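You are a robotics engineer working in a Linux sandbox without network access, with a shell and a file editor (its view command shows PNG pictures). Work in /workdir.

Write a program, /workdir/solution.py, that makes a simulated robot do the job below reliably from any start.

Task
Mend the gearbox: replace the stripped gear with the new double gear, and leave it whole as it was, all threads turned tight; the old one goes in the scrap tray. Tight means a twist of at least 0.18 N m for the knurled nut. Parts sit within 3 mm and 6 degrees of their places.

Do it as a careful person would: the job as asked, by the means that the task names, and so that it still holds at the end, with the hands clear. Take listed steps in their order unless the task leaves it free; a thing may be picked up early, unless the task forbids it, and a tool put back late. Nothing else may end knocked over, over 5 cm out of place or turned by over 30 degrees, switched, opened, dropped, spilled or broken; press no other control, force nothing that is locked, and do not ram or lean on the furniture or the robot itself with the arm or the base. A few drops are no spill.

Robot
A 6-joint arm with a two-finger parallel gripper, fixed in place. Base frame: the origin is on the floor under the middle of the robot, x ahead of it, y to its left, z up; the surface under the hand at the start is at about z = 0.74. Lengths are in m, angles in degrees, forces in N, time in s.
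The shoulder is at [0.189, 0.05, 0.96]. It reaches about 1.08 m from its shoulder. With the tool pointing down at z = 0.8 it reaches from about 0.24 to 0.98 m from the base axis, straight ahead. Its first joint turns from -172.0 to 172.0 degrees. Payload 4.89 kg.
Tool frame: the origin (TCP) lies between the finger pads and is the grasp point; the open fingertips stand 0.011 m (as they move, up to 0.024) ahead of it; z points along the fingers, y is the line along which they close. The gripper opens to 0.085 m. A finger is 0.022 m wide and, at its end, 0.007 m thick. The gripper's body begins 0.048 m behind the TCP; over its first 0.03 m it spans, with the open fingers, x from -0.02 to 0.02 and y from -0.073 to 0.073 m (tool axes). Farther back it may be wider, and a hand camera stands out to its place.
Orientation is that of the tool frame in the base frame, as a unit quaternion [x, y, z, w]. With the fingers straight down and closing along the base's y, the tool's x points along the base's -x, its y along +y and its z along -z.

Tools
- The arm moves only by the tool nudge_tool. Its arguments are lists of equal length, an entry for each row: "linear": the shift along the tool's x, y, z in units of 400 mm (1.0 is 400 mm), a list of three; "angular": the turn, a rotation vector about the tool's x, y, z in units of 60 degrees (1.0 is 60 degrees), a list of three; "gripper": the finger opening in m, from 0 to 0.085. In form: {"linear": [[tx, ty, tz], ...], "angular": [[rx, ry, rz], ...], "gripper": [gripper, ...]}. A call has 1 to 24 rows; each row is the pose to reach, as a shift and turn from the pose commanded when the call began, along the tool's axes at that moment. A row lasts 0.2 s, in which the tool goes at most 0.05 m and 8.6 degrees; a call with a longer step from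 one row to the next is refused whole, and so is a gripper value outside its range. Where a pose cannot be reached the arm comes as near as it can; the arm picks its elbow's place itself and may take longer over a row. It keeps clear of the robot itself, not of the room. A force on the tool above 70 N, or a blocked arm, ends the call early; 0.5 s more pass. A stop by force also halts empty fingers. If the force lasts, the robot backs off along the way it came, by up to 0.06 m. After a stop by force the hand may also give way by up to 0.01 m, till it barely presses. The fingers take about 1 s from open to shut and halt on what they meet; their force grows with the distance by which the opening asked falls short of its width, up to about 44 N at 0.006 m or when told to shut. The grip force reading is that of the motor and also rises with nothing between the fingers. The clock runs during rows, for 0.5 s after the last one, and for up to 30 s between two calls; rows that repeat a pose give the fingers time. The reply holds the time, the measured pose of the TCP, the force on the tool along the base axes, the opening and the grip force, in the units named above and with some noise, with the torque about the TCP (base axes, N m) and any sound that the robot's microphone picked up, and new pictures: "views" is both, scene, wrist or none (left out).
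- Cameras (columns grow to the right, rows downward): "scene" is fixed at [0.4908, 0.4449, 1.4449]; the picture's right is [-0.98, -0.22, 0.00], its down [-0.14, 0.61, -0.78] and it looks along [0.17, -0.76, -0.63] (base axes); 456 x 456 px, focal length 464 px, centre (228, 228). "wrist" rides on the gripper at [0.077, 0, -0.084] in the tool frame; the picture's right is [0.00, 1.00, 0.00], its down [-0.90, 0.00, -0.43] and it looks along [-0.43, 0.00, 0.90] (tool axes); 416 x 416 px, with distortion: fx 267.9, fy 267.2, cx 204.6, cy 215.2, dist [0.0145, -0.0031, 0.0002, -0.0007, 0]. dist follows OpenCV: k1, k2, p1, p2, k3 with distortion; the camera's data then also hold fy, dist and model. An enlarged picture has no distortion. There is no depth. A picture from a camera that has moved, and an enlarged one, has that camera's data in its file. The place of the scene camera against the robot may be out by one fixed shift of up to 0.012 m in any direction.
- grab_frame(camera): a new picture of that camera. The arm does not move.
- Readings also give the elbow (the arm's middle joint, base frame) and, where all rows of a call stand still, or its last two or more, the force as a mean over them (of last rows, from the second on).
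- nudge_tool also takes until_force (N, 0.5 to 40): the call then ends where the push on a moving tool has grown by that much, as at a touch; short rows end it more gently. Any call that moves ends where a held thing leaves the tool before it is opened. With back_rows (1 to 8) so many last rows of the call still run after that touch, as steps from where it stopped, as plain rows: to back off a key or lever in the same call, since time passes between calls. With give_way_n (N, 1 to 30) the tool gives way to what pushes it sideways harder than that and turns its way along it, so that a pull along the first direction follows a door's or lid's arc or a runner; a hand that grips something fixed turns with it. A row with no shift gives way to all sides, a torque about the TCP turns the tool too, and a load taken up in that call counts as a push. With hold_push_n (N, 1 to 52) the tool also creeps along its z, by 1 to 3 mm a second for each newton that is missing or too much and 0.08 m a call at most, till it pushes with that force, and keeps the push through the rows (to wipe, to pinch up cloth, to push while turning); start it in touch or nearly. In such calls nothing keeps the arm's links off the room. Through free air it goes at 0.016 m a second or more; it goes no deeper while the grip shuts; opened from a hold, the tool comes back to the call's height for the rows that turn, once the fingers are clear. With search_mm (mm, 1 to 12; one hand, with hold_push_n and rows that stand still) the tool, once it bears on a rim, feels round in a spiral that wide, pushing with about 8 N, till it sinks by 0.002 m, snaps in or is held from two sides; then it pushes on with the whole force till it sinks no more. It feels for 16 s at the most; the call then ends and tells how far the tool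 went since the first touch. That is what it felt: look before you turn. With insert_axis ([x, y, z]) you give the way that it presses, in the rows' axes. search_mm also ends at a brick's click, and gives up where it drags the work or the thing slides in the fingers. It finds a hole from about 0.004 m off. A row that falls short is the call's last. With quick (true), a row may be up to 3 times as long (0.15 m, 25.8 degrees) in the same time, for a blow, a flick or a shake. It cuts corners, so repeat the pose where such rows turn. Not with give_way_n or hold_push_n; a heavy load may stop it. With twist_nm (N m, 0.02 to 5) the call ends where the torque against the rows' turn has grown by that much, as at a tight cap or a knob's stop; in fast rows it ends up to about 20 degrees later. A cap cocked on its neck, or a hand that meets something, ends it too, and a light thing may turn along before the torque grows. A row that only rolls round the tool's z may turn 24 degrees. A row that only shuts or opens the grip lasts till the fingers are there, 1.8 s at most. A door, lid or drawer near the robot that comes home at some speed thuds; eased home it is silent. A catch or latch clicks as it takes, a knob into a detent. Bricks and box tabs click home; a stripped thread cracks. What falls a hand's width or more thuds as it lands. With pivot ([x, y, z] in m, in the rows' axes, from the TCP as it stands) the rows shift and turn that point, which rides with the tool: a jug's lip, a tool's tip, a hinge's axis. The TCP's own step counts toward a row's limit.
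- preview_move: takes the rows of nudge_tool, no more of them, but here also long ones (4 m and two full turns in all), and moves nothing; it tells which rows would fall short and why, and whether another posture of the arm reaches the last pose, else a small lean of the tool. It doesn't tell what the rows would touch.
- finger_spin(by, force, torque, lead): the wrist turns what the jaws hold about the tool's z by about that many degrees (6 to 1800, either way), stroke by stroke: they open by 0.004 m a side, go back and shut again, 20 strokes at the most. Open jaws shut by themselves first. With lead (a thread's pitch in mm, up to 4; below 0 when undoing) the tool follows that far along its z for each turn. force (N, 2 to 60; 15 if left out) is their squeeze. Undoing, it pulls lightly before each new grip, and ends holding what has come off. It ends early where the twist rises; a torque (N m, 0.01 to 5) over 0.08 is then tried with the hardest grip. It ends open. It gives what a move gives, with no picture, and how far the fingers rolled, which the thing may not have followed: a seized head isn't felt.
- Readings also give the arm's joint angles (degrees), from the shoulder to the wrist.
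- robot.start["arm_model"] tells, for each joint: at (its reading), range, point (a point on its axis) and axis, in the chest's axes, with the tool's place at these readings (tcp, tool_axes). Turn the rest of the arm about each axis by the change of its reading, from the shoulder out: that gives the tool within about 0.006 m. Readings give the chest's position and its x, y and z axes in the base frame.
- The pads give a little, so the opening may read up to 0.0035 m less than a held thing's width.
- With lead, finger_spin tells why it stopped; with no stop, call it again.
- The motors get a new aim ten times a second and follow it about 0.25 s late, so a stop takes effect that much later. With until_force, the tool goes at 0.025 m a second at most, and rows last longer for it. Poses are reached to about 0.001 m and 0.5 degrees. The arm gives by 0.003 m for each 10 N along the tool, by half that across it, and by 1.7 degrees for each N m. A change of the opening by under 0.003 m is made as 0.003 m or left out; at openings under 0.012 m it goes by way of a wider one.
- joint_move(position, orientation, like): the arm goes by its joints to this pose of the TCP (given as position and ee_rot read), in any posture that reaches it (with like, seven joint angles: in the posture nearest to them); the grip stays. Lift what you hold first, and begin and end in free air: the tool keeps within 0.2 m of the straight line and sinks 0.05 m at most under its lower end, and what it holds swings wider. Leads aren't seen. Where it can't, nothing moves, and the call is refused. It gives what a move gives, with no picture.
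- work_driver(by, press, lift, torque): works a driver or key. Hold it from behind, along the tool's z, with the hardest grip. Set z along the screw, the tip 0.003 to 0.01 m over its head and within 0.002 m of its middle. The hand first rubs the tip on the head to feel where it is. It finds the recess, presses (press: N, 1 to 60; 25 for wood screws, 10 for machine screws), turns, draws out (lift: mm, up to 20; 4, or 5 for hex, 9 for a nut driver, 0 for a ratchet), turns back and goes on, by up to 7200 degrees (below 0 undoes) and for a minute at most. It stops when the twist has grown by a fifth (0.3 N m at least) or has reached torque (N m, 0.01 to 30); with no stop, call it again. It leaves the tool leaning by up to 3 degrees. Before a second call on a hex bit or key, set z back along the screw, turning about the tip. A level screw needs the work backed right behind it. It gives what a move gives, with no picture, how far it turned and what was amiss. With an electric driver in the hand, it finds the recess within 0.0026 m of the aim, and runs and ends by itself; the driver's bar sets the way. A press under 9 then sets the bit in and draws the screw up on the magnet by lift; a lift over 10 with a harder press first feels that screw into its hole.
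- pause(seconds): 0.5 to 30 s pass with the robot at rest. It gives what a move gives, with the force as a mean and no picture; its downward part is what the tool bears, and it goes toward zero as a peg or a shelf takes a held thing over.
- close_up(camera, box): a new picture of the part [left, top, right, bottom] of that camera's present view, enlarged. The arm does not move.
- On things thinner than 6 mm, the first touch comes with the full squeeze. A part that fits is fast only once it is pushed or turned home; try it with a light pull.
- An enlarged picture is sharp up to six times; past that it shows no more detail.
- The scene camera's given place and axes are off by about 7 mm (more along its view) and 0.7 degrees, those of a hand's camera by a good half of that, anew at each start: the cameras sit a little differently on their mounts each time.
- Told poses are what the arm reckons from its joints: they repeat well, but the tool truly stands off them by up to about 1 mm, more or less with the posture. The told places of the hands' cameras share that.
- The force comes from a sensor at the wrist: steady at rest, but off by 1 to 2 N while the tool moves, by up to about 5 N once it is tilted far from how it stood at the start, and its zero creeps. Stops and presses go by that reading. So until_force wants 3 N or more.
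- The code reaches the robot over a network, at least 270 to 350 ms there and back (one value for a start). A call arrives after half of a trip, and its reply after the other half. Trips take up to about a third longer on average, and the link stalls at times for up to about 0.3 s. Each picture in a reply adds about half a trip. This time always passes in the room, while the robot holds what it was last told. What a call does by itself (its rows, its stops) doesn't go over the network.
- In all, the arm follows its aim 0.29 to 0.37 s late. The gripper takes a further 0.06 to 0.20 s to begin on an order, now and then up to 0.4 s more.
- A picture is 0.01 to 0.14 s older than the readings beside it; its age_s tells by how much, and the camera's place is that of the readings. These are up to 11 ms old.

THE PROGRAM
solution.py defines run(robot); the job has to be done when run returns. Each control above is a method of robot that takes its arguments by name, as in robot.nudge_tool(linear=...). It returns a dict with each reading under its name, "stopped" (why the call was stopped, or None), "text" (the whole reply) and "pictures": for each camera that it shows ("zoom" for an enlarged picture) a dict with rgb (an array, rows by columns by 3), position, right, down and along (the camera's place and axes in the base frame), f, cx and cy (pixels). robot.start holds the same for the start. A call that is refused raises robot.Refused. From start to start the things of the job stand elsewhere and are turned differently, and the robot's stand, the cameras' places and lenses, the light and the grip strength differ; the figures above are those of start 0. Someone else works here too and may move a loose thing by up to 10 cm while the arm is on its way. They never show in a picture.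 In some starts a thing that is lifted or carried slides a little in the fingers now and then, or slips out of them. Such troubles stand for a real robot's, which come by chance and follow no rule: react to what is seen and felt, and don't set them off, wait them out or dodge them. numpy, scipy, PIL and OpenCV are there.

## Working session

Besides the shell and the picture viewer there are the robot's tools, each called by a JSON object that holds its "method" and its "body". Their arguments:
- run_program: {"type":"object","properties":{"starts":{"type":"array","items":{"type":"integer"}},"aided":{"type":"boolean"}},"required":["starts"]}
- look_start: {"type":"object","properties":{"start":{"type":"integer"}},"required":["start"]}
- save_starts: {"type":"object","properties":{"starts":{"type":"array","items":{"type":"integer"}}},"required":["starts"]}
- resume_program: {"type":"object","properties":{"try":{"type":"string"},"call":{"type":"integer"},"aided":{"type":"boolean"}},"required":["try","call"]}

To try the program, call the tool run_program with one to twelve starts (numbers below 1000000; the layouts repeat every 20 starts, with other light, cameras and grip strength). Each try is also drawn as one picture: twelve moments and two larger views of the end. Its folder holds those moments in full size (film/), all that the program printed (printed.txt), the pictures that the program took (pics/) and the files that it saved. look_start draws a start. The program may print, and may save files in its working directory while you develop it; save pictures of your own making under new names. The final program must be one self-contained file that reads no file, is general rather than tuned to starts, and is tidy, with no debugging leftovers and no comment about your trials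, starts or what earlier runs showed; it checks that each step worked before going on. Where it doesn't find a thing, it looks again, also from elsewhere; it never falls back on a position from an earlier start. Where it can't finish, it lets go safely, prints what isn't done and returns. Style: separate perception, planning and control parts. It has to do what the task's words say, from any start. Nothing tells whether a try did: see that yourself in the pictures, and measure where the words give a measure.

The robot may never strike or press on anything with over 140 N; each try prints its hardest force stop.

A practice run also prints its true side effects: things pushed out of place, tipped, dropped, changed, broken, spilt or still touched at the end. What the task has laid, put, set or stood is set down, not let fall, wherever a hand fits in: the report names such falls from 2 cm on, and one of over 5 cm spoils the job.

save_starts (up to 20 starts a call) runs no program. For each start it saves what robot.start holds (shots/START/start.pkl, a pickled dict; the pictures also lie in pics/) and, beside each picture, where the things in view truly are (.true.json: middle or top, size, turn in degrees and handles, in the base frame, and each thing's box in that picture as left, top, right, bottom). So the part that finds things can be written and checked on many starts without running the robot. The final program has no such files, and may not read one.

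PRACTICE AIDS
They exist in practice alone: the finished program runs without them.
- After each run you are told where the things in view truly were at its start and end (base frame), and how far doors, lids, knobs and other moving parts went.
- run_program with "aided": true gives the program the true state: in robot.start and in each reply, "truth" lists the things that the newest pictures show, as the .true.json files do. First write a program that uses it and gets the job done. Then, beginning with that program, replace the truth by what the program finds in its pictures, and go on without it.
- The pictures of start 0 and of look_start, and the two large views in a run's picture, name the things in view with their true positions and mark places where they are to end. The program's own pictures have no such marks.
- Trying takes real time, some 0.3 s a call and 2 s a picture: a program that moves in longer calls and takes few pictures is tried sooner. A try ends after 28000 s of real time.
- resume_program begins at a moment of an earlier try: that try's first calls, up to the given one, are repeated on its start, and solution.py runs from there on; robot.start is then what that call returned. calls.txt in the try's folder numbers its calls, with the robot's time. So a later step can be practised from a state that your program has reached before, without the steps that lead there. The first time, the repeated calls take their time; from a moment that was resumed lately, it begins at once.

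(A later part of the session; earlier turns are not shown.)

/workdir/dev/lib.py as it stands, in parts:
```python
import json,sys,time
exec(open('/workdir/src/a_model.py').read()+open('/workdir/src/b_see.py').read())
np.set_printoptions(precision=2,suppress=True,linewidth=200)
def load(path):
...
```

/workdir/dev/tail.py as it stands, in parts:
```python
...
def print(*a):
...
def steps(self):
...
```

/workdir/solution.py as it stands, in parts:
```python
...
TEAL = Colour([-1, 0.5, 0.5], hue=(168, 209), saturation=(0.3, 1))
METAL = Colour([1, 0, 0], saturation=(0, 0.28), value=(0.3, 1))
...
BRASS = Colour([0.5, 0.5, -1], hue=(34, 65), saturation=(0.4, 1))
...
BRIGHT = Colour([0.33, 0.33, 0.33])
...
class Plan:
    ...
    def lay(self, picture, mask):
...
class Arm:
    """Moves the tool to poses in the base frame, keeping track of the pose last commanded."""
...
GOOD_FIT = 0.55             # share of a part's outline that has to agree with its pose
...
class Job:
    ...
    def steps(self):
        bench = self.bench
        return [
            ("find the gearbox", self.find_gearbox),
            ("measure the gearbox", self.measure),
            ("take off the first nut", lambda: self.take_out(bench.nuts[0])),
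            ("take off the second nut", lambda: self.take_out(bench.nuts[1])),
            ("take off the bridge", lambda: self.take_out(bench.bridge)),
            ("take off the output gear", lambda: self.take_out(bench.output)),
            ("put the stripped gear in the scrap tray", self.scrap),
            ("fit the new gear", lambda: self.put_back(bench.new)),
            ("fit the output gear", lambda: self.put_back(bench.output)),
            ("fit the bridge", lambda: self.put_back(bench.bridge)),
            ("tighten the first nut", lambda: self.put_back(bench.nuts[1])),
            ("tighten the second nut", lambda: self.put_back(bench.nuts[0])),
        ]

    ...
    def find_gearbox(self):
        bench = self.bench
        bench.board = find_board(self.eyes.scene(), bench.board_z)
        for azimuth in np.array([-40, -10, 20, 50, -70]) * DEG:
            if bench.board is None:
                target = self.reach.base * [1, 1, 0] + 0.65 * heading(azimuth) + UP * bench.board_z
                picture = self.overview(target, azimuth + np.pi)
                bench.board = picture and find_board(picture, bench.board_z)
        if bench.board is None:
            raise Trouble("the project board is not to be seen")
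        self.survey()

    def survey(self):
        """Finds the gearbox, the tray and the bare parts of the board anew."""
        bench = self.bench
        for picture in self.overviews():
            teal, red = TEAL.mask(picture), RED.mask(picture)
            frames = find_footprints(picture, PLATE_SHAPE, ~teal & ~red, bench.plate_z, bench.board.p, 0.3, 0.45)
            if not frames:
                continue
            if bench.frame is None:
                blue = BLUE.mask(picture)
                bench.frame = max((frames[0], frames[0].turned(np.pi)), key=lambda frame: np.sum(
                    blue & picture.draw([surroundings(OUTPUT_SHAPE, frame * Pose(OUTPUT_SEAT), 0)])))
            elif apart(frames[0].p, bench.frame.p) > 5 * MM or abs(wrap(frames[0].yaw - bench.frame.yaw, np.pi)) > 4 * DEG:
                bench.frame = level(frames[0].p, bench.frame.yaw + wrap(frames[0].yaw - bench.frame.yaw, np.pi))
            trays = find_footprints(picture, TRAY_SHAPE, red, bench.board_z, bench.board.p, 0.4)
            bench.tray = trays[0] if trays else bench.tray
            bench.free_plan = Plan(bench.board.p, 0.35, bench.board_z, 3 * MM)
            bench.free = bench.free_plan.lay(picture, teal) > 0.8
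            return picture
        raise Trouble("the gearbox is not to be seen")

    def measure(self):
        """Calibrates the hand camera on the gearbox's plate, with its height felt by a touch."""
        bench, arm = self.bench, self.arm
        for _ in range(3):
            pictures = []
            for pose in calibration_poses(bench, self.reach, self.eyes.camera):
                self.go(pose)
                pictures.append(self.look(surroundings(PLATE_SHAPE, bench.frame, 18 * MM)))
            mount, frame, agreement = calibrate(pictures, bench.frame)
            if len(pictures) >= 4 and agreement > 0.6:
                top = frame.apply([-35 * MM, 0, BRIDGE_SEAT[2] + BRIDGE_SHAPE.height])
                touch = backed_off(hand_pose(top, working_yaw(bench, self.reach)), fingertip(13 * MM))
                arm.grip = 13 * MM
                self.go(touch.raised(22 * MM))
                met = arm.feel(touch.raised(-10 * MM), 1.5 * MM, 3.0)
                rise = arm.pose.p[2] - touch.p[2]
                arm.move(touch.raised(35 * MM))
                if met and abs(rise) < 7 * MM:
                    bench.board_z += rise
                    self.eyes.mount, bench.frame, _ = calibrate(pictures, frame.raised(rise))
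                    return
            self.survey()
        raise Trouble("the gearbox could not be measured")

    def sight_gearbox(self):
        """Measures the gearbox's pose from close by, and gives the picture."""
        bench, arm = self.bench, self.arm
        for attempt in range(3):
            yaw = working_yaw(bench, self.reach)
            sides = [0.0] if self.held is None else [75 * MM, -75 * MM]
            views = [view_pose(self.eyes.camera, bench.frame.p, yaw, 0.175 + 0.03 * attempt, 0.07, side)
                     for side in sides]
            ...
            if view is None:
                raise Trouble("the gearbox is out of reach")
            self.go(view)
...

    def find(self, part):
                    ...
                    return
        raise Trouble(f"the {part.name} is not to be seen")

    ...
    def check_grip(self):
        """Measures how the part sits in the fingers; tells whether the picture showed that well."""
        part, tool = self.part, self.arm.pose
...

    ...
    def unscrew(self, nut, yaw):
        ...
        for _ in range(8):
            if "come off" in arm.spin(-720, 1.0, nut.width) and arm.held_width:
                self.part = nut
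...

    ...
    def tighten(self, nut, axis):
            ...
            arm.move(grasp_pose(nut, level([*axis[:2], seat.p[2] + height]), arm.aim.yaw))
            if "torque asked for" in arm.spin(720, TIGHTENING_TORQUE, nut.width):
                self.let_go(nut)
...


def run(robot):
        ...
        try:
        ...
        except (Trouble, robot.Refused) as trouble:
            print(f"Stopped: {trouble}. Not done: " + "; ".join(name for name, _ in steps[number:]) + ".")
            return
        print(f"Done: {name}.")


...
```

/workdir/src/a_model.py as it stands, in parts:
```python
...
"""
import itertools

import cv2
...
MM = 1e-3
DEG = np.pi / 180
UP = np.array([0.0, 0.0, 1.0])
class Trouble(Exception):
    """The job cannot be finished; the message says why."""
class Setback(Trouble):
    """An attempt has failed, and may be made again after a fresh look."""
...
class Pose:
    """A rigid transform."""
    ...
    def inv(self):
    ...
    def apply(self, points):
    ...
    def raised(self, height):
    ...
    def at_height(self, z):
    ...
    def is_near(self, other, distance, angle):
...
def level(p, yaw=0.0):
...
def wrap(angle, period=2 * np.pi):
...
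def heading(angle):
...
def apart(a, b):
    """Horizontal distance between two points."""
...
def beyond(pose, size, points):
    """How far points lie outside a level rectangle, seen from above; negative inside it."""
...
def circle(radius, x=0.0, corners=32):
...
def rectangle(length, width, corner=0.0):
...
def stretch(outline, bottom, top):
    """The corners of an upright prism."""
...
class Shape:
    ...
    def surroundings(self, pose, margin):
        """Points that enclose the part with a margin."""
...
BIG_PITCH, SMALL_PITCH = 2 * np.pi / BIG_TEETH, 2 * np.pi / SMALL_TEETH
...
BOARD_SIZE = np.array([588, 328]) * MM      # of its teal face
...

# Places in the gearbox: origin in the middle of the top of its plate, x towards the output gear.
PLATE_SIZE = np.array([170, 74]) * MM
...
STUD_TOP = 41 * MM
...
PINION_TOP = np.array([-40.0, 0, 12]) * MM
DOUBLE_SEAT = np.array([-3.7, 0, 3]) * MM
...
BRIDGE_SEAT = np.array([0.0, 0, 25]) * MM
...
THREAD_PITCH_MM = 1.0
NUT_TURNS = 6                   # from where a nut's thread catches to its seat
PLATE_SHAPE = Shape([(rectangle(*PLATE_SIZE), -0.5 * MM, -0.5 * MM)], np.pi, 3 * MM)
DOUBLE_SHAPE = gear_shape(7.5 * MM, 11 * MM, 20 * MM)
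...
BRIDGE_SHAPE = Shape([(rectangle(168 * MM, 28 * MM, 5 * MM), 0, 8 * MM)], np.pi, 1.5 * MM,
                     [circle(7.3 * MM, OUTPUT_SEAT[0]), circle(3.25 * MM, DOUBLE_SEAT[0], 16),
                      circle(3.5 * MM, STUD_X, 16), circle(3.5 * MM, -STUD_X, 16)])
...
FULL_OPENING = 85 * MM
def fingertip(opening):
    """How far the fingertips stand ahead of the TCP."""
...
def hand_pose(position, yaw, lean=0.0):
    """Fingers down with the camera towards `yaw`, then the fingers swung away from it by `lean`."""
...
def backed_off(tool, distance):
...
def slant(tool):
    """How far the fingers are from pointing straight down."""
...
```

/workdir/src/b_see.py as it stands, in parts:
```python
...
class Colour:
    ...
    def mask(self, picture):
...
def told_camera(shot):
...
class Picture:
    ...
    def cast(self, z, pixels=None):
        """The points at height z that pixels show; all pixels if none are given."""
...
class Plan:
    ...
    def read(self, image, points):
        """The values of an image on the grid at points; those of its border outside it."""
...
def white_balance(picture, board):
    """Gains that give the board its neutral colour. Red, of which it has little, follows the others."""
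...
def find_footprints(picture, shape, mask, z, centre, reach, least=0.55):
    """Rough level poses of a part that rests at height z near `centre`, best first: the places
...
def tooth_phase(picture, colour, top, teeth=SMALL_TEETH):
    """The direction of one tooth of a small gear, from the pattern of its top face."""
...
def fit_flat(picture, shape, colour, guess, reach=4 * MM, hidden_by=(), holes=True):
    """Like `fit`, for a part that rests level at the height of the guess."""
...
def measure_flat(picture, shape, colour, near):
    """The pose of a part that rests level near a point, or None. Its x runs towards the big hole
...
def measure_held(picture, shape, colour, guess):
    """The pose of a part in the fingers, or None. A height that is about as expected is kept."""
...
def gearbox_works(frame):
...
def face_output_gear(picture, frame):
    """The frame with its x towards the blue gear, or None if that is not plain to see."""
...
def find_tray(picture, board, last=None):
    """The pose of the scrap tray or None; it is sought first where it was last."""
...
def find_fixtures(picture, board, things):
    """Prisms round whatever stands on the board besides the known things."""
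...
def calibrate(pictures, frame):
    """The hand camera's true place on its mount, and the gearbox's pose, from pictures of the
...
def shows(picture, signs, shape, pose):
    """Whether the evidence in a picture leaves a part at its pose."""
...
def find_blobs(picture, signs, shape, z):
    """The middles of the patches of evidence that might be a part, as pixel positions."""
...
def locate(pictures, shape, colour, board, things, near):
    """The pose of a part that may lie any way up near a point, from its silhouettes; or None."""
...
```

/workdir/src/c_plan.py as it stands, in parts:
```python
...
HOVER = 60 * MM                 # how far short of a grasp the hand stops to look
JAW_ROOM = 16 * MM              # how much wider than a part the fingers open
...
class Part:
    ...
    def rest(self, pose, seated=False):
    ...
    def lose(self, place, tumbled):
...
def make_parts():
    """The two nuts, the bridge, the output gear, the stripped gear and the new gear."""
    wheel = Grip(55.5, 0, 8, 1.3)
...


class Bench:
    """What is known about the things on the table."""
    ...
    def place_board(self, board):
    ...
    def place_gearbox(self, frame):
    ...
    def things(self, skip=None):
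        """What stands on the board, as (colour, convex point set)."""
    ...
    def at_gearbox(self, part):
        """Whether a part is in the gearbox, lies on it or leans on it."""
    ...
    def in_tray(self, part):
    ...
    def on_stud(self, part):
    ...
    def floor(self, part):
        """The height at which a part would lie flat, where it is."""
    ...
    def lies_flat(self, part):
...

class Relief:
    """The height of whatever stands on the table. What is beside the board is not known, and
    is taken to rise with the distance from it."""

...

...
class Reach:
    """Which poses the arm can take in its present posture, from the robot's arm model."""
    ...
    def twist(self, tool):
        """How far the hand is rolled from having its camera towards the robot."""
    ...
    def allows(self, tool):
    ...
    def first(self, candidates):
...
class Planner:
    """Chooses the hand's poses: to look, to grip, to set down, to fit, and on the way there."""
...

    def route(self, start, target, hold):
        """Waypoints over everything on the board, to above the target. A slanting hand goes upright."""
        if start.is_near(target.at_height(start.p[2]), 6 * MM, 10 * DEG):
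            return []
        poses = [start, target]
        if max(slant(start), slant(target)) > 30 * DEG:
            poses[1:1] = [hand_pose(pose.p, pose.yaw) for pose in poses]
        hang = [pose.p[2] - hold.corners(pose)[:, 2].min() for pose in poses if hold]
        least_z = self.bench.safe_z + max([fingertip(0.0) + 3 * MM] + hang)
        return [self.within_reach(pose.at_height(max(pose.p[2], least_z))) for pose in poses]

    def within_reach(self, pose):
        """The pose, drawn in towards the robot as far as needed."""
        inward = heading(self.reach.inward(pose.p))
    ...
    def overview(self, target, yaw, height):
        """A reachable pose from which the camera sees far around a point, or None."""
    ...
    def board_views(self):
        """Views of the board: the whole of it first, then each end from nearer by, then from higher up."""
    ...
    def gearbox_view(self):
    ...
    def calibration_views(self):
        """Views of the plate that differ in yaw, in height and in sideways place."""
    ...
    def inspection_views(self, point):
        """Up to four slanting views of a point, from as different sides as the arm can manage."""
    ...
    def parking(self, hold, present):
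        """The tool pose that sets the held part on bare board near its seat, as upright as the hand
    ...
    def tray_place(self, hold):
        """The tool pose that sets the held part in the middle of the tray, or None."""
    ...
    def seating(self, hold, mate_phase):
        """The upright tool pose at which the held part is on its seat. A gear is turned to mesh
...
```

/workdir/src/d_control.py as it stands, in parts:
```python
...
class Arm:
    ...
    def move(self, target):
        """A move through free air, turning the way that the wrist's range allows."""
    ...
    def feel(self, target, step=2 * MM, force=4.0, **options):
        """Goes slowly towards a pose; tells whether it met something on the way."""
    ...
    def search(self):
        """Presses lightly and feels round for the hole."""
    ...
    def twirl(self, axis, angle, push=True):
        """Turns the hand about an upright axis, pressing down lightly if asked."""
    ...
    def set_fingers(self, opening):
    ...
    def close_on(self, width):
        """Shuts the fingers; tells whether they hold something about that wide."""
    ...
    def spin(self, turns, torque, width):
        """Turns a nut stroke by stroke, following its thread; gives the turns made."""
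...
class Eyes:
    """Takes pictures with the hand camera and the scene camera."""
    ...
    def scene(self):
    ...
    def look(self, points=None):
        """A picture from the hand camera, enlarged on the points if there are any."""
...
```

```bash
cd /workdir && cat > src/e_job.py <<'E'


# ======================================================================================
# The job
# ======================================================================================

TRIES = 12                  # attempts at one step
TIGHTENING_TORQUE = 0.3     # N m


class Job:
    """Works through the steps. Before each attempt at one it takes stock of where everything is,
    and a step counts as done only when that shows it."""

    def __init__(self, robot):
        reach = Reach(robot.start)
        self.refused = robot.Refused
        self.arm = Arm(robot, reach)
        self.eyes = Eyes(robot, self.arm)
        self.bench = bench = Bench()
        self.planner = Planner(bench, reach, self.eyes.camera)
        self.hold = None            # the part in the hand
        self.close_view = None      # the latest picture of the gearbox
        self.measured = self.stock_taken = False

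        def off(name, part):
            return f"take off {name}", lambda: not bench.at_gearbox(part), lambda: self.take_off(part)

        def on(name, part):
            return f"fit {name}", lambda: part.seated, lambda: self.put_on(part)

        self.steps = [
            off("the first nut", bench.nuts[0]),
            off("the second nut", bench.nuts[1]),
            off("the bridge", bench.bridge),
            off("the output gear", bench.output),
            ("put the stripped gear in the scrap tray", self.is_scrapped, self.scrap),
            on("the new gear", bench.new),
            on("the output gear", bench.output),
            on("the bridge", bench.bridge),
            on("and tighten the first nut", bench.nuts[1]),
            on("and tighten the second nut", bench.nuts[0]),
        ]

    def work(self):
        while self.steps:
            name, done, attempt = self.steps[0]
            self.persist(done, attempt)
            print(f"Done: {name}.")
            self.steps.pop(0)

    def persist(self, done, attempt):
        for tries_left in reversed(range(TRIES + 1)):
            try:
                if not self.stock_taken:
                    self.take_stock()
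                if done():
                    return
                if tries_left:
                    self.stock_taken = False
                    attempt()
            except (Setback, self.refused) as setback:
                print(f"Setback: {setback}.")
        raise Trouble("too many attempts have failed")

    def withdraw(self):
        """Sets down whatever is held, and takes the hand up and away."""
        arm = self.arm
        with contextlib.suppress(Trouble, self.refused):
            self.empty_hand()
        with contextlib.suppress(Trouble, self.refused):
            if arm.held_width:
                arm.feel(arm.aim.at_height(self.bench.board_z), 3 * MM)
                self.let_go(arm.opening)
        with contextlib.suppress(Trouble, self.refused):
            arm.move(self.planner.within_reach(arm.aim.at_height(max(arm.aim.p[2], self.bench.safe_z + 0.12))))

    # ---- getting about

    def go(self, target, opening=None):
        """Moves to a pose over everything on the board, and feels its way down to it.
        The fingers change their opening only once the hand is up."""
        arm = self.arm
        *waypoints, last = self.planner.route(arm.aim, target, self.hold)
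        for pose in waypoints:
            if not pose.is_near(arm.aim, 3 * MM, 2 * DEG):
                arm.move(pose)
        arm.grip = opening or arm.grip
        arm.move(last)
        if opening:
            arm.set_fingers(opening)
        if not last.is_near(target, 0.5 * MM, 1 * DEG) and arm.feel(target, 5 * MM, 8.0):
            arm.move(last)
            raise Setback("something is in the way")

    def look_from(self, view, points=None):
        self.go(view, FULL_OPENING)
        return self.eyes.look(points)

    # ---- finding out where things are

    def take_stock(self):
        self.empty_hand()
        if not self.measured:
            self.measure()
        self.sight_gearbox()
        bench, picture = self.bench, self.survey()
        for part in bench.parts:
            if part.pose and not part.seated and not self.is_there(part, picture):
                part.lose(part.pose.p, tumbled=False)
        for part in bench.parts:
            if part.pose is None:
                self.find(part)
        bench.fixtures = bench.fixtures or find_fixtures(picture, bench.board, bench.things())
        self.stock_taken = True

    def survey(self):
        """Looks at the whole board, for the tray and the bare places."""
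        bench = self.bench
        for view in self.planner.board_views():
            picture = self.look_from(view)
            if bench.bare is None:
                board, whole = find_board(picture, bench.board_z)
                bench.place_board(board if whole else bench.board)
            bench.bare = bench.plan.lay(picture, TEAL.mask(picture)) > 0.8
            bench.tray = find_tray(picture, bench.board, bench.tray)
            if bench.tray:
                return picture
        raise Trouble("the scrap tray is not to be seen")

    def find_board(self):
        """Finds the board with the scene camera, or else by looking round, and sets the colours by it."""
        bench, planner = self.bench, self.planner
        board, _ = find_board(self.eyes.scene(), bench.board_z)
        for azimuth in np.array([-40, -10, 20, 50, -70]) * DEG:
            target = planner.reach.base * [1, 1, 0] + 0.65 * heading(azimuth) + UP * bench.board_z
            view = None if board else planner.overview(target, azimuth + np.pi, 0.45)
            if view:
                board, _ = find_board(self.look_from(view), bench.board_z)
        for _ in range(4 if board else 0):
            bench.place_board(board)
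            for view in itertools.islice(planner.board_views(), 1):
                picture = self.look_from(view)
                seen, whole = find_board(picture, bench.board_z)
                board = seen or board
                if whole:
                    bench.place_board(board)
                    self.eyes.gains *= white_balance(picture, board)
                    return
        raise Trouble("the project board is not to be seen")

    def find_gearbox(self):
        bench = self.bench
        for view in self.planner.board_views():
            picture = self.look_from(view)
            frame = find_gearbox(picture, bench.board)
            if frame and self.measured:
                frame = level(frame.p, bench.frame.yaw + wrap(frame.yaw - bench.frame.yaw, np.pi))
            elif frame:
                frame = face_output_gear(picture, frame)
            if frame:
                return bench.place_gearbox(frame)
        raise Trouble("the gearbox is not to be seen")

    def measure(self):
        """Calibrates the hand camera on the gearbox's plate, whose height it feels by a touch on the bridge."""
        bench, arm, planner = self.bench, self.arm, self.planner
        self.find_board()
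        self.find_gearbox()
        around = PLATE_SHAPE.surroundings(bench.frame, 18 * MM)
        pictures = [self.look_from(view, around) for view in planner.calibration_views()]
        if len(pictures) < 3:
            raise Trouble("the gearbox is out of reach")
        _, frame, agreement = calibrate(pictures, bench.frame)
        if agreement < 0.6:
            raise Setback("the pictures of the gearbox do not agree")
        top = frame.apply([-35 * MM, 0, BRIDGE_SEAT[2] + BRIDGE_SHAPE.height])
        touch = backed_off(hand_pose(top, planner.working_yaw), fingertip(13 * MM))
        self.go(touch.raised(22 * MM), 13 * MM)
        met = arm.feel(touch.raised(-10 * MM), 1.5 * MM, 3.0)
        rise = arm.pose.p[2] - touch.p[2]
        arm.move(touch.raised(35 * MM))
        if not met or abs(rise) > 7 * MM:
            raise Setback("the bridge is not where it was seen")
        bench.board_z += rise
        bench.place_board(bench.board)
        self.eyes.mount, frame, _ = calibrate(pictures, frame.raised(rise))
        bench.place_gearbox(frame)
        self.sight_gearbox()
        if not frame.is_near(bench.frame, 3 * MM, 2 * DEG):
            raise Setback("the gearbox has been moved")
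        self.measured = True

    def sight_gearbox(self):
        """Measures the gearbox's pose from close by; if it is not plainly there, seeks it first."""
        bench = self.bench
        for least in (0.85, GOOD_FIT):
            view = self.planner.gearbox_view()
            if view is None:
                raise Trouble("the gearbox is out of reach")
            self.close_view = self.look_from(view, PLATE_SHAPE.surroundings(bench.frame, 12 * MM))
            frame, agreement = fit_flat(self.close_view, PLATE_SHAPE, METAL, bench.frame, 10 * MM,
                                        gearbox_works(bench.frame))
            if agreement > least:
                return bench.place_gearbox(frame)
            self.find_gearbox()
        raise Setback("the gearbox could not be measured")

    def evidence(self, part, picture):
        bench = self.bench
        return evidence(picture, part.colour, bench.board, bench.things(part), bench.board_z + 12 * MM)

    def is_there(self, part, picture):
        return shows(picture, self.evidence(part, picture), part.shape, part.pose)

    def is_home(self, part):
        """Whether the picture of the gearbox shows a gear or the bridge on its seat."""
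        seat = self.bench.seat(part)
        above = [solid for _, solid in self.bench.things(part) if solid[:, 2].max() > seat.p[2] + 4 * MM]
        colour = ANY_SHADE if part.colour is METAL else part.colour
        pose, agreement = fit_flat(self.close_view, part.shape, colour, seat, 4 * MM, above, holes=False)
        return agreement > GOOD_FIT and apart(pose.p, seat.p) < 1.5 * MM

    def small_teeth(self):
        """The direction of a tooth of the double gear's small wheel, in the gearbox."""
        return tooth_phase(self.close_view, BRIGHT, self.bench.frame.apply(DOUBLE_SEAT + UP * DOUBLE_SHAPE.height))

    def find(self, part):
        """Looks for a part on its seat, flat on the board, and any way up anywhere."""
        bench, last = self.bench, part.last_place
        near_gearbox = last is not None and beyond(bench.frame, PLATE_SIZE, last) < 30 * MM
        if near_gearbox and part not in bench.nuts and self.is_home(part):
            return part.rest(bench.seat(part), seated=True)
        for view in self.planner.board_views():
            picture = self.look_from(view)
            signs = self.evidence(part, picture)
            if not part.tumbled:
                for pose in find_footprints(picture, part.shape, signs > 0, bench.board_z, bench.board.p, 0.36):
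                    if beyond(bench.board, BOARD_SIZE, pose.p) < 0 < beyond(bench.frame, PLATE_SIZE, pose.p):
                        return part.rest(pose)
            points = bench.likely_places(picture, find_blobs(picture, signs, part.shape, bench.board_z), last)
            for point in points[:3] + ([last * [1, 1, 0] + UP * bench.plate_z] if near_gearbox else []):
                if self.inspect(part, point):
                    return
        raise Trouble(f"the {part.name} is not to be seen")

    def inspect(self, part, point):
        """Looks at a point from several sides; tells whether that showed how the part lies there."""
        bench = self.bench
        around = stretch(circle(part.shape.radius + 25 * MM), -15 * MM, 25 * MM) + point
        pictures = [self.look_from(view, around) for view in self.planner.inspection_views(point)]
        pose = len(pictures) > 1 and locate(pictures, part.shape, part.colour, bench.board, bench.things(part), point)
        if pose:
            bench.settle(part, pose)
        return bool(pose)

    def check_grip(self):
        """Measures how the part sits in the fingers; tells whether the picture showed that well."""
        hold, tool = self.hold, self.arm.pose
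        guess, shape, colour = tool * hold.pose, hold.part.shape, hold.part.colour
        if colour is METAL and beyond(self.bench.frame, PLATE_SIZE, guess.p) < 0:
            colour = ANY_SHADE
        pose = measure_held(self.eyes.look(shape.surroundings(guess, 8 * MM)), shape, colour, guess)
        if pose:
            hold.pose = tool.inv() * pose
        return bool(pose)

    # ---- taking hold and letting go

    def pick_up(self, part):
        """Takes a part from where it is and lifts it; a nut on a stud is unscrewed for that."""
        arm = self.arm
        tool, hold = self.aim_at(part)
        if arm.feel(tool, 3 * MM, 5.0):
            part.shunned.append(tool.yaw)
            arm.move(backed_off(tool, HOVER))
            raise Setback(f"the fingers met something at the {part.name}")
        pose, threaded = part.pose, self.bench.on_stud(part)
        part.lose(pose.p, tumbled=part.seated)
        if not (self.unscrew(hold.grip.width) if threaded else arm.close_on(hold.grip.width)):
            part.tumbled = True
            self.let_go(hold.grip.width)
            raise Setback(f"the {part.name} did not come into the grip")
        if not threaded:
            hold.pose = arm.pose.inv() * pose
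            hold.pose.p[1] = hold.pose.p[1] - hold.pose.apply(UP * hold.grip.low)[1]
        self.hold = hold
        self.lift()

    def aim_at(self, part):
        """Plans a grasp and goes to just short of it; a part that lies flat is measured from there."""
        if part.seated and part.shape is DOUBLE_SHAPE:
            part.pose = level(part.pose.p, self.small_teeth())
        hover = None
        while True:
            grasp = self.planner.grasp(part, self.arm.aim)
            if grasp is None:
                raise Trouble(f"the {part.name} lies where the hand cannot grip it")
            measured = hover is not None
            hover = backed_off(grasp[0], HOVER)
            self.go(hover, grasp[1].grip.width + JAW_ROOM)
            if measured or not self.bench.lies_flat(part):
                return grasp
            picture = self.eyes.look(part.shape.surroundings(part.pose, 20 * MM))
            pose = measure_flat(picture, part.shape, part.colour, part.pose.p)
            if pose is None:
                part.lose(part.pose.p, tumbled=self.is_there(part, picture))
                raise Setback(f"the {part.name} does not lie where it did")
            part.pose = pose

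    def unscrew(self, width):
        """Undoes the nut between the fingers; tells whether it has come off and is held."""
        for _ in range(NUT_TURNS):
            self.arm.spin(-2, 1.0, width)
            if "come off" in self.arm.stopped or "nothing" in self.arm.stopped:
                return self.arm.held_width is not None
        return False

    def lift(self):
        """Raises the held part clear of the pins, without lifting the gearbox with it."""
        arm, bench, hold = self.arm, self.bench, self.hold
        corners = hold.corners(arm.aim)
        z = arm.aim.p[2] + 25 * MM
        if beyond(bench.frame, PLATE_SIZE, corners).min() < 0:
            z = arm.aim.p[2] + bench.plate_z + STUD_TOP + 6 * MM - corners[:, 2].min()
        for _ in range(4):
            if arm.aim.p[2] > z - 1 * MM or not arm.feel(arm.aim.at_height(z), 2.5 * MM, 7.0, give_way_n=3):
                return
        hold.part.lose(corners.mean(axis=0), tumbled=True)
        self.let_go(hold.grip.width)
        raise Setback(f"the {hold.part.name} sticks")

    def let_go(self, width):
        self.hold = None
        self.arm.set_fingers(min(width + JAW_ROOM, FULL_OPENING))
        self.arm.move(backed_off(self.arm.aim, HOVER))

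    def set_down(self, tool):
        """Lowers the held part till it touches, and lets go if that is at about the tool pose given."""
        arm, bench, hold = self.arm, self.bench, self.hold
        self.go(tool.raised(40 * MM))
        met = arm.feel(tool.raised(12 * MM), 4 * MM) or arm.feel(tool.raised(-9 * MM), 1.5 * MM)
        pose = arm.pose * hold.pose
        if not met or arm.pose.p[2] - tool.p[2] > 7 * MM:
            bench.bare &= np.linalg.norm(bench.plan.points[..., :2] - pose.p[:2], axis=-1) > 30 * MM
            arm.move(tool.raised(40 * MM))
            raise Setback(f"the {hold.part.name} found no level place")
        if pose.tilt > 10 * DEG or (hold.part.tumbled and not hold.square):
            hold.part.lose(pose.p, tumbled=True)
        else:
            hold.part.rest(level(pose.p, pose.yaw))
            hold.part.pose = hold.part.pose.at_height(bench.floor(hold.part))
        self.let_go(hold.grip.width)

    def empty_hand(self):
        """Sets the held part down on bare board, or takes note that it has slipped out."""
        if self.hold and not self.arm.held_width:
            self.hold.part.lose((self.arm.pose * self.hold.pose).p, tumbled=True)
            self.hold = None
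        if self.hold:
            tool = self.planner.parking(self.hold, self.arm.aim)
            if tool is None:
                raise Trouble(f"there is no free place for the {self.hold.part.name}")
            self.set_down(tool)

    # ---- taking apart

    def take_off(self, part):
        self.pick_up(part)
        self.empty_hand()

    def scrap(self):
        self.pick_up(self.bench.old)
        if not self.hold.square:
            return self.empty_hand()
        tool = self.planner.tray_place(self.hold)
        if tool is None:
            raise Trouble("the scrap tray is out of reach")
        self.set_down(tool)

    def is_scrapped(self):
        """Whether the stripped gear is in the tray: set down there, unless it can no longer be gripped."""
        old = self.bench.old
        return self.bench.in_tray(old) and not (old.tumbled and self.planner.grasp(old, self.arm.aim))

    # ---- putting together

    def put_on(self, part):
        """Picks a part up and fits it. One that is not held squarely is set down for a new grip."""
        bench = self.bench
        mate_phase = None
        if part is bench.new:
            mate_phase = tooth_phase(self.close_view, BRASS, bench.frame.apply(PINION_TOP))
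        elif part is bench.output:
            mate_phase = self.small_teeth()
        self.pick_up(part)
        if self.hold.square and self.check_grip() and self.hold.square:
            self.go(self.planner.seating(self.hold, mate_phase).raised(part.entry + 9 * MM))
            self.check_grip()
            if self.hold.square:
                fasten = self.screw_on if part in bench.nuts else self.slide_on
                return fasten(part, self.planner.seating(self.hold, mate_phase))
        self.empty_hand()

    def slide_on(self, part, tool):
        """Lowers the held part over its pin and onto its seat."""
        arm = self.arm
        self.go(tool.raised(part.entry + 8 * MM))
        gap = np.inf
        for attempt in range(8):
            met = arm.feel(arm.aim.at_height(tool.p[2] - 4 * MM), 1.5 * MM, 7.0, give_way_n=2)
            gap, before = arm.pose.p[2] - tool.p[2], gap
            if not met or gap > part.entry + 3 * MM:
                break
            if gap < 2.5 * MM:
                if before - gap > 0.7 * MM and attempt < 7:
                    continue
                part.lose(self.bench.seat(part).p, tumbled=True)
                return self.let_go(self.hold.grip.width)
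            if before - gap > 1 * MM:
                continue
            if gap > part.entry - 3 * MM or part.shape.oblong:
                arm.search()
            else:
                arm.move(arm.aim.raised(2.5 * MM))
                arm.twirl(self.bench.seat(part).p, 0.35 * BIG_PITCH, push=False)
        self.lift()
        raise Setback(f"the {part.name} does not go down on its seat")

    def screw_on(self, nut, tool):
        """Starts the held nut on its stud; once a light pull shows that its thread has caught, turns it tight."""
        arm = self.arm
        self.go(tool.raised(nut.entry + 6 * MM))
        for attempt in range(4):
            met = arm.feel(arm.aim.at_height(tool.p[2] + nut.entry - 7 * MM), 1 * MM, 4.0, give_way_n=2)
            gap = arm.pose.p[2] - tool.p[2]
            if not met or gap > nut.entry + 4 * MM:
                break
            if gap > nut.entry or attempt % 2:
                arm.search()
            axis = (arm.pose * self.hold.pose).p
            arm.twirl(axis, -100 * DEG)
            if arm.feel(arm.aim.raised(4 * MM), 1 * MM, 3.5):
                return self.tighten(nut, axis)
            arm.twirl(axis, 100 * DEG, push=False)
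        self.lift()
        raise Setback("the nut's thread does not catch")

    def tighten(self, nut, axis):
        """Runs a started nut down its thread. It is tight if it takes the torque at the thread's end."""
        arm, seat, grip = self.arm, self.bench.seat(nut), self.hold.grip
        self.hold = None
        nut.lose(seat.p, tumbled=True)
        arm.set_fingers(grip.width + JAW_ROOM)
        turns, ending = 0.0, ""
        for _ in range(NUT_TURNS):
            tips = seat.p[2] + max(NUT_TURNS - turns, 0) * THREAD_PITCH_MM * MM + grip.tips
            arm.move(backed_off(hand_pose([*axis[:2], tips], arm.aim.yaw), fingertip(grip.width)))
            turns += arm.spin(2, TIGHTENING_TORQUE, grip.width)
            axis, ending = arm.pose.p, arm.stopped
            if "torque asked for" in ending or "nothing" in ending:
                break
        tight = "torque asked for" in ending and turns > NUT_TURNS - 1.5
        if tight:
            nut.rest(seat, seated=True)
        self.let_go(grip.width)
        if not tight:
            raise Setback("the nut did not run down its thread")


def run(robot):
    job = Job(robot)
    try:
        job.work()
    except Trouble as trouble:
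        print(f"Stopped: {trouble}. Not done: " + "; ".join(name for name, _, _ in job.steps) + ".")
    finally:
        job.withdraw()
E
python3 - <<'E'
s=open('/workdir/src/a_model.py').read()
s=s.replace("import itertools\n","import contextlib\nimport itertools\n")
open('/workdir/src/a_model.py','w').write(s)
s=open('/workdir/src/c_plan.py').read()
a=s.index('    def route('); b=s.index('    def within_reach')
s=s[:a]+'''    def route(self, start, target, hold):
        """Waypoints over everything on the board; the last is the target, or above it if it is low.
        A slanting hand goes upright on the way."""
        poses = [start, target]
        if max(slant(start), slant(target)) > 30 * DEG:
            poses[1:1] = [hand_pose(pose.p, pose.yaw) for pose in poses]
        hang = [pose.p[2] - hold.corners(pose)[:, 2].min() for pose in poses if hold]
        least_z = self.bench.safe_z + max([fingertip(0.0) + 3 * MM] + hang)
        if start.is_near(target.at_height(start.p[2]), 6 * MM, 10 * DEG):
            return [target.at_height(max(target.p[2], min(start.p[2], least_z)))]
        return [self.within_reach(pose.at_height(max(pose.p[2], least_z))) for pose in poses]

'''+s[b:]
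s=s.replace('''

class Relief:''','''
    def settle(self, part, pose):
        """Takes a roughly measured pose; a part that is about level, or about on its seat, is so."""
        part.pose, part.tumbled = level(pose.p, pose.yaw) if pose.tilt < 7 * DEG else pose, True
        if self.lies_flat(part):
            part.pose = level([*pose.p[:2], self.floor(part)], pose.yaw)
        elif part not in self.nuts and pose.tilt < 6 * DEG and np.linalg.norm(pose.p - self.seat(part).p) < 2 * MM:
            part.rest(self.seat(part), seated=True)

    def likely_places(self, picture, pixels, last):
        """The points that pixels show on the gearbox, on the board or just off it, nearest to `last` first."""
        points = []
        for pixel in pixels:
            high = picture.cast(self.plate_z + 15 * MM, pixel)
            on_gearbox = beyond(self.frame, PLATE_SIZE, high) < 0
            points.append(high if on_gearbox else picture.cast(self.board_z + 10 * MM, pixel))
        return sorted((point for point in points if beyond(self.board, BOARD_SIZE, point) < 40 * MM),
                      key=lambda point: apart(point, self.frame.p if last is None else last))


class Relief:''')
open('/workdir/src/c_plan.py','w').write(s)
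E
cat > dev/sim.py <<'E'
"""offline planner checks"""
import pickle,time,sys,json,glob
exec(''.join(open(f'/workdir/src/{n}.py').read() for n in('a_model','b_see','c_plan')))
np.set_printoptions(precision=1,suppress=True,linewidth=200)
def setup(s):
    d=pickle.load(open(f'/workdir/shots/{s}/start.pkl','rb')); reach=Reach(d); tool=Pose(d['position'],Rotation.from_quat(d['ee_rot']))
    T={}
    for f in glob.glob(f'/workdir/shots/{s}/pics/*.true.json'):
        j=json.load(open(f))
        for t in (j if isinstance(j,list) else j['things']): T[t['name']]=t
    b=Bench(); c=T['gearbox frame']['centre']; b.place_board(level([c[0]+.01,c[1],.75],np.pi/2)); b.place_gearbox(level([c[0],c[1],.785],-np.pi/2))
    t=T['scrap tray']; b.tray=level([*t['top'][:2],.75],t['yaw']*DEG)
    t=T.get('double gear'); b.new.pose=level([*t['centre'][:2],.75],t['yaw']*DEG) if t else level([c[0],c[1]-.2,.75])
    b.fixtures=[stretch(rectangle(.05,.007)+[c[0]-.11,c[1]+y],.75,.76) for y in(-.042,.042)]+[stretch(circle(.003)+[c[0]+x,c[1]+y],.75,.76) for x,y in((-.09,-.16),(.02,-.18),(-.11,.13),(-.11,.18))]
    b.bare=beyond(b.board,BOARD_SIZE,b.plan.points)<0
    return b,Planner(b,reach,tool.inv()*told_camera(d['pictures']['wrist'])),tool
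def sh(b,pl,t): return '%s y%.0f s%.0f tw%.0f'%((t.p-b.frame.p)*1e3,t.yaw/DEG,slant(t)/DEG,pl.reach.twist(t)/DEG)
if __name__=='__main__':
  for s in map(int,sys.argv[1:]):
    t0=time.time(); b,pl,now=setup(s); print('start',s,b.frame.p*1e3,'setup %.1f'%(time.time()-t0),len(pl.calibration_views()),len(list(pl.board_views())),len(pl.inspection_views(b.new.pose.p)),len(pl.open_hand))
    for part in [*b.nuts,b.bridge,b.output,b.old]:
        t0=time.time(); now=pl.gearbox_view(); tool,hold=pl.grasp(part,now); t1=time.time(); part.lose(None,False)
        park=pl.tray_place(hold) if part is b.old else pl.parking(hold,tool); part.rest(park*hold.pose)
        print('  off',part.name,sh(b,pl,tool),hold.square,hold.pose.p*1e3,'->',sh(b,pl,park),'%.1f %.1f'%(t1-t0,time.time()-t1))
    for part in [b.new,b.output,b.bridge,*b.nuts[::-1]]:
        for k in range(3):
            t0=time.time(); now=pl.gearbox_view(); tool,hold=pl.grasp(part,now); t1=time.time(); part.lose(None,False)
            if hold.square: to=pl.seating(hold,0.); part.rest(b.seat(part),True)
            else: to=pl.parking(hold,tool); part.rest(to*hold.pose)
            print('  on ',part.name,sh(b,pl,tool),hold.square,hold.pose.p*1e3,'->',sh(b,pl,to),pl.reach.allows(to),'%.1f %.1f'%(t1-t0,time.time()-t1))
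            if hold.square: break
E
python3 dev/sim.py 0 8
```

```text
start 0 [ 585. -350.  785.] setup 0.2 5 4 4 1228
  off knurled nut [  0.  -73.   59.5] y90 s0 tw-51 True [-0.  -0.  26.5] -> [  -5.  -132.    -8.4] y90 s0 tw-47 0.1 0.4
  off knurled nut [ 0.  73.  59.5] y90 s0 tw-62 True [-0.  -0.  26.5] -> [94.  66.  -8.4] y150 s0 tw-5 0.1 0.4
  off bearing bridge [ 0.   0.  48.1] y90 s0 tw-56 True [ 0.  -0.  23.1] -> [103.  -60.  -11.1] y90 s0 tw-57 0.1 0.3
  off output gear [  0.  -32.6  57. ] y90 s0 tw-54 True [-0. -0. 44.] -> [ -86.  -105.     9.1] y120 s0 tw-14 0.4 0.2
  off stripped gear [ 0.   3.7 36.3] y54 s0 tw-93 True [-0.  -0.  33.3] -> [ 25.  205.    2.3] y90 s0 tw-75 0.2 0.0
  on  new double gear [ -11.  -217.    -1.7] y99 s0 tw-33 True [ 0.  -0.  33.3] -> [ 0.   3.7 36.3] y87 s0 tw-59 True 0.2 0.0
  on  output gear [ -86.  -105.     0.1] y90 s0 tw-44 True [-0. -0. 35.] -> [  0.  -32.6  48. ] y88 s0 tw-56 True 0.2 0.0
  on  bearing bridge [103.  -60.  -11.1] y90 s0 tw-57 True [ 0.  -0.  23.1] -> [ 0.   0.  48.1] y90 s0 tw-56 True 0.1 0.0
  on  knurled nut [94.  66.  -8.4] y90 s0 tw-65 True [-0.  -0.  26.5] -> [ 0.  73.  59.5] y85 s0 tw-67 True 0.1 0.0
  on  knurled nut [  -5.  -132.    -8.4] y90 s0 tw-47 True [-0.  -0.  26.5] -> [  0.  -73.   59.5] y90 s0 tw-51 True 0.1 0.0Traceback (most recent call last):
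  File "/workdir/dev/sim.py", line 20, in <module>
    t0=time.time(); b,pl,now=setup(s); print('start',s,b.frame.p*1e3,'setup %.1f'%(time.time()-t0),len(pl.calibration_views()),len(list(pl.board_views())),len(pl.inspection_views(b.new.pose.p)),len(pl.open_hand))
                             ~~~~~^^^
  File "/workdir/dev/sim.py", line 11, in setup
    b=Bench(); c=T['gearbox frame']['centre']; b.place_board(level([c[0]+.01,c[1],.75],np.pi/2)); b.place_gearbox(level([c[0],c[1],.785],-np.pi/2))
                 ~^^^^^^^^^^^^^^^^^
KeyError: 'gearbox frame'
```

```bash
cd /workdir && ls && wc -l src/* dev/*
```

```text
dev
old
pics
runs
shots
solution.py
src
start0
     281 src/a_model.py
     492 src/b_see.py
     424 src/c_plan.py
     132 src/d_control.py
     478 src/e_job.py
      27 dev/base.py
      15 dev/build.py
      33 dev/cal.py
       1 dev/cal2.npy
      12 dev/col.py
      14 dev/ev.py
      13 dev/geo.py
      11 dev/k.py
      25 dev/lib.py
    4490 dev/m.png
      10 dev/mont.py
      15 dev/ov.py
   22385 dev/scenes.png
       5 dev/sf.py
      31 dev/sim.py
      20 dev/t1.py
       7 dev/t2.py
       9 dev/t3.py
      11 dev/t4.py
      17 dev/t5.py
      13 dev/t6.py
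      84 dev/tail.py
      34 dev/vis.py
      17 dev/wb.py
   19856 dev/wrists.png
   48962 total
```

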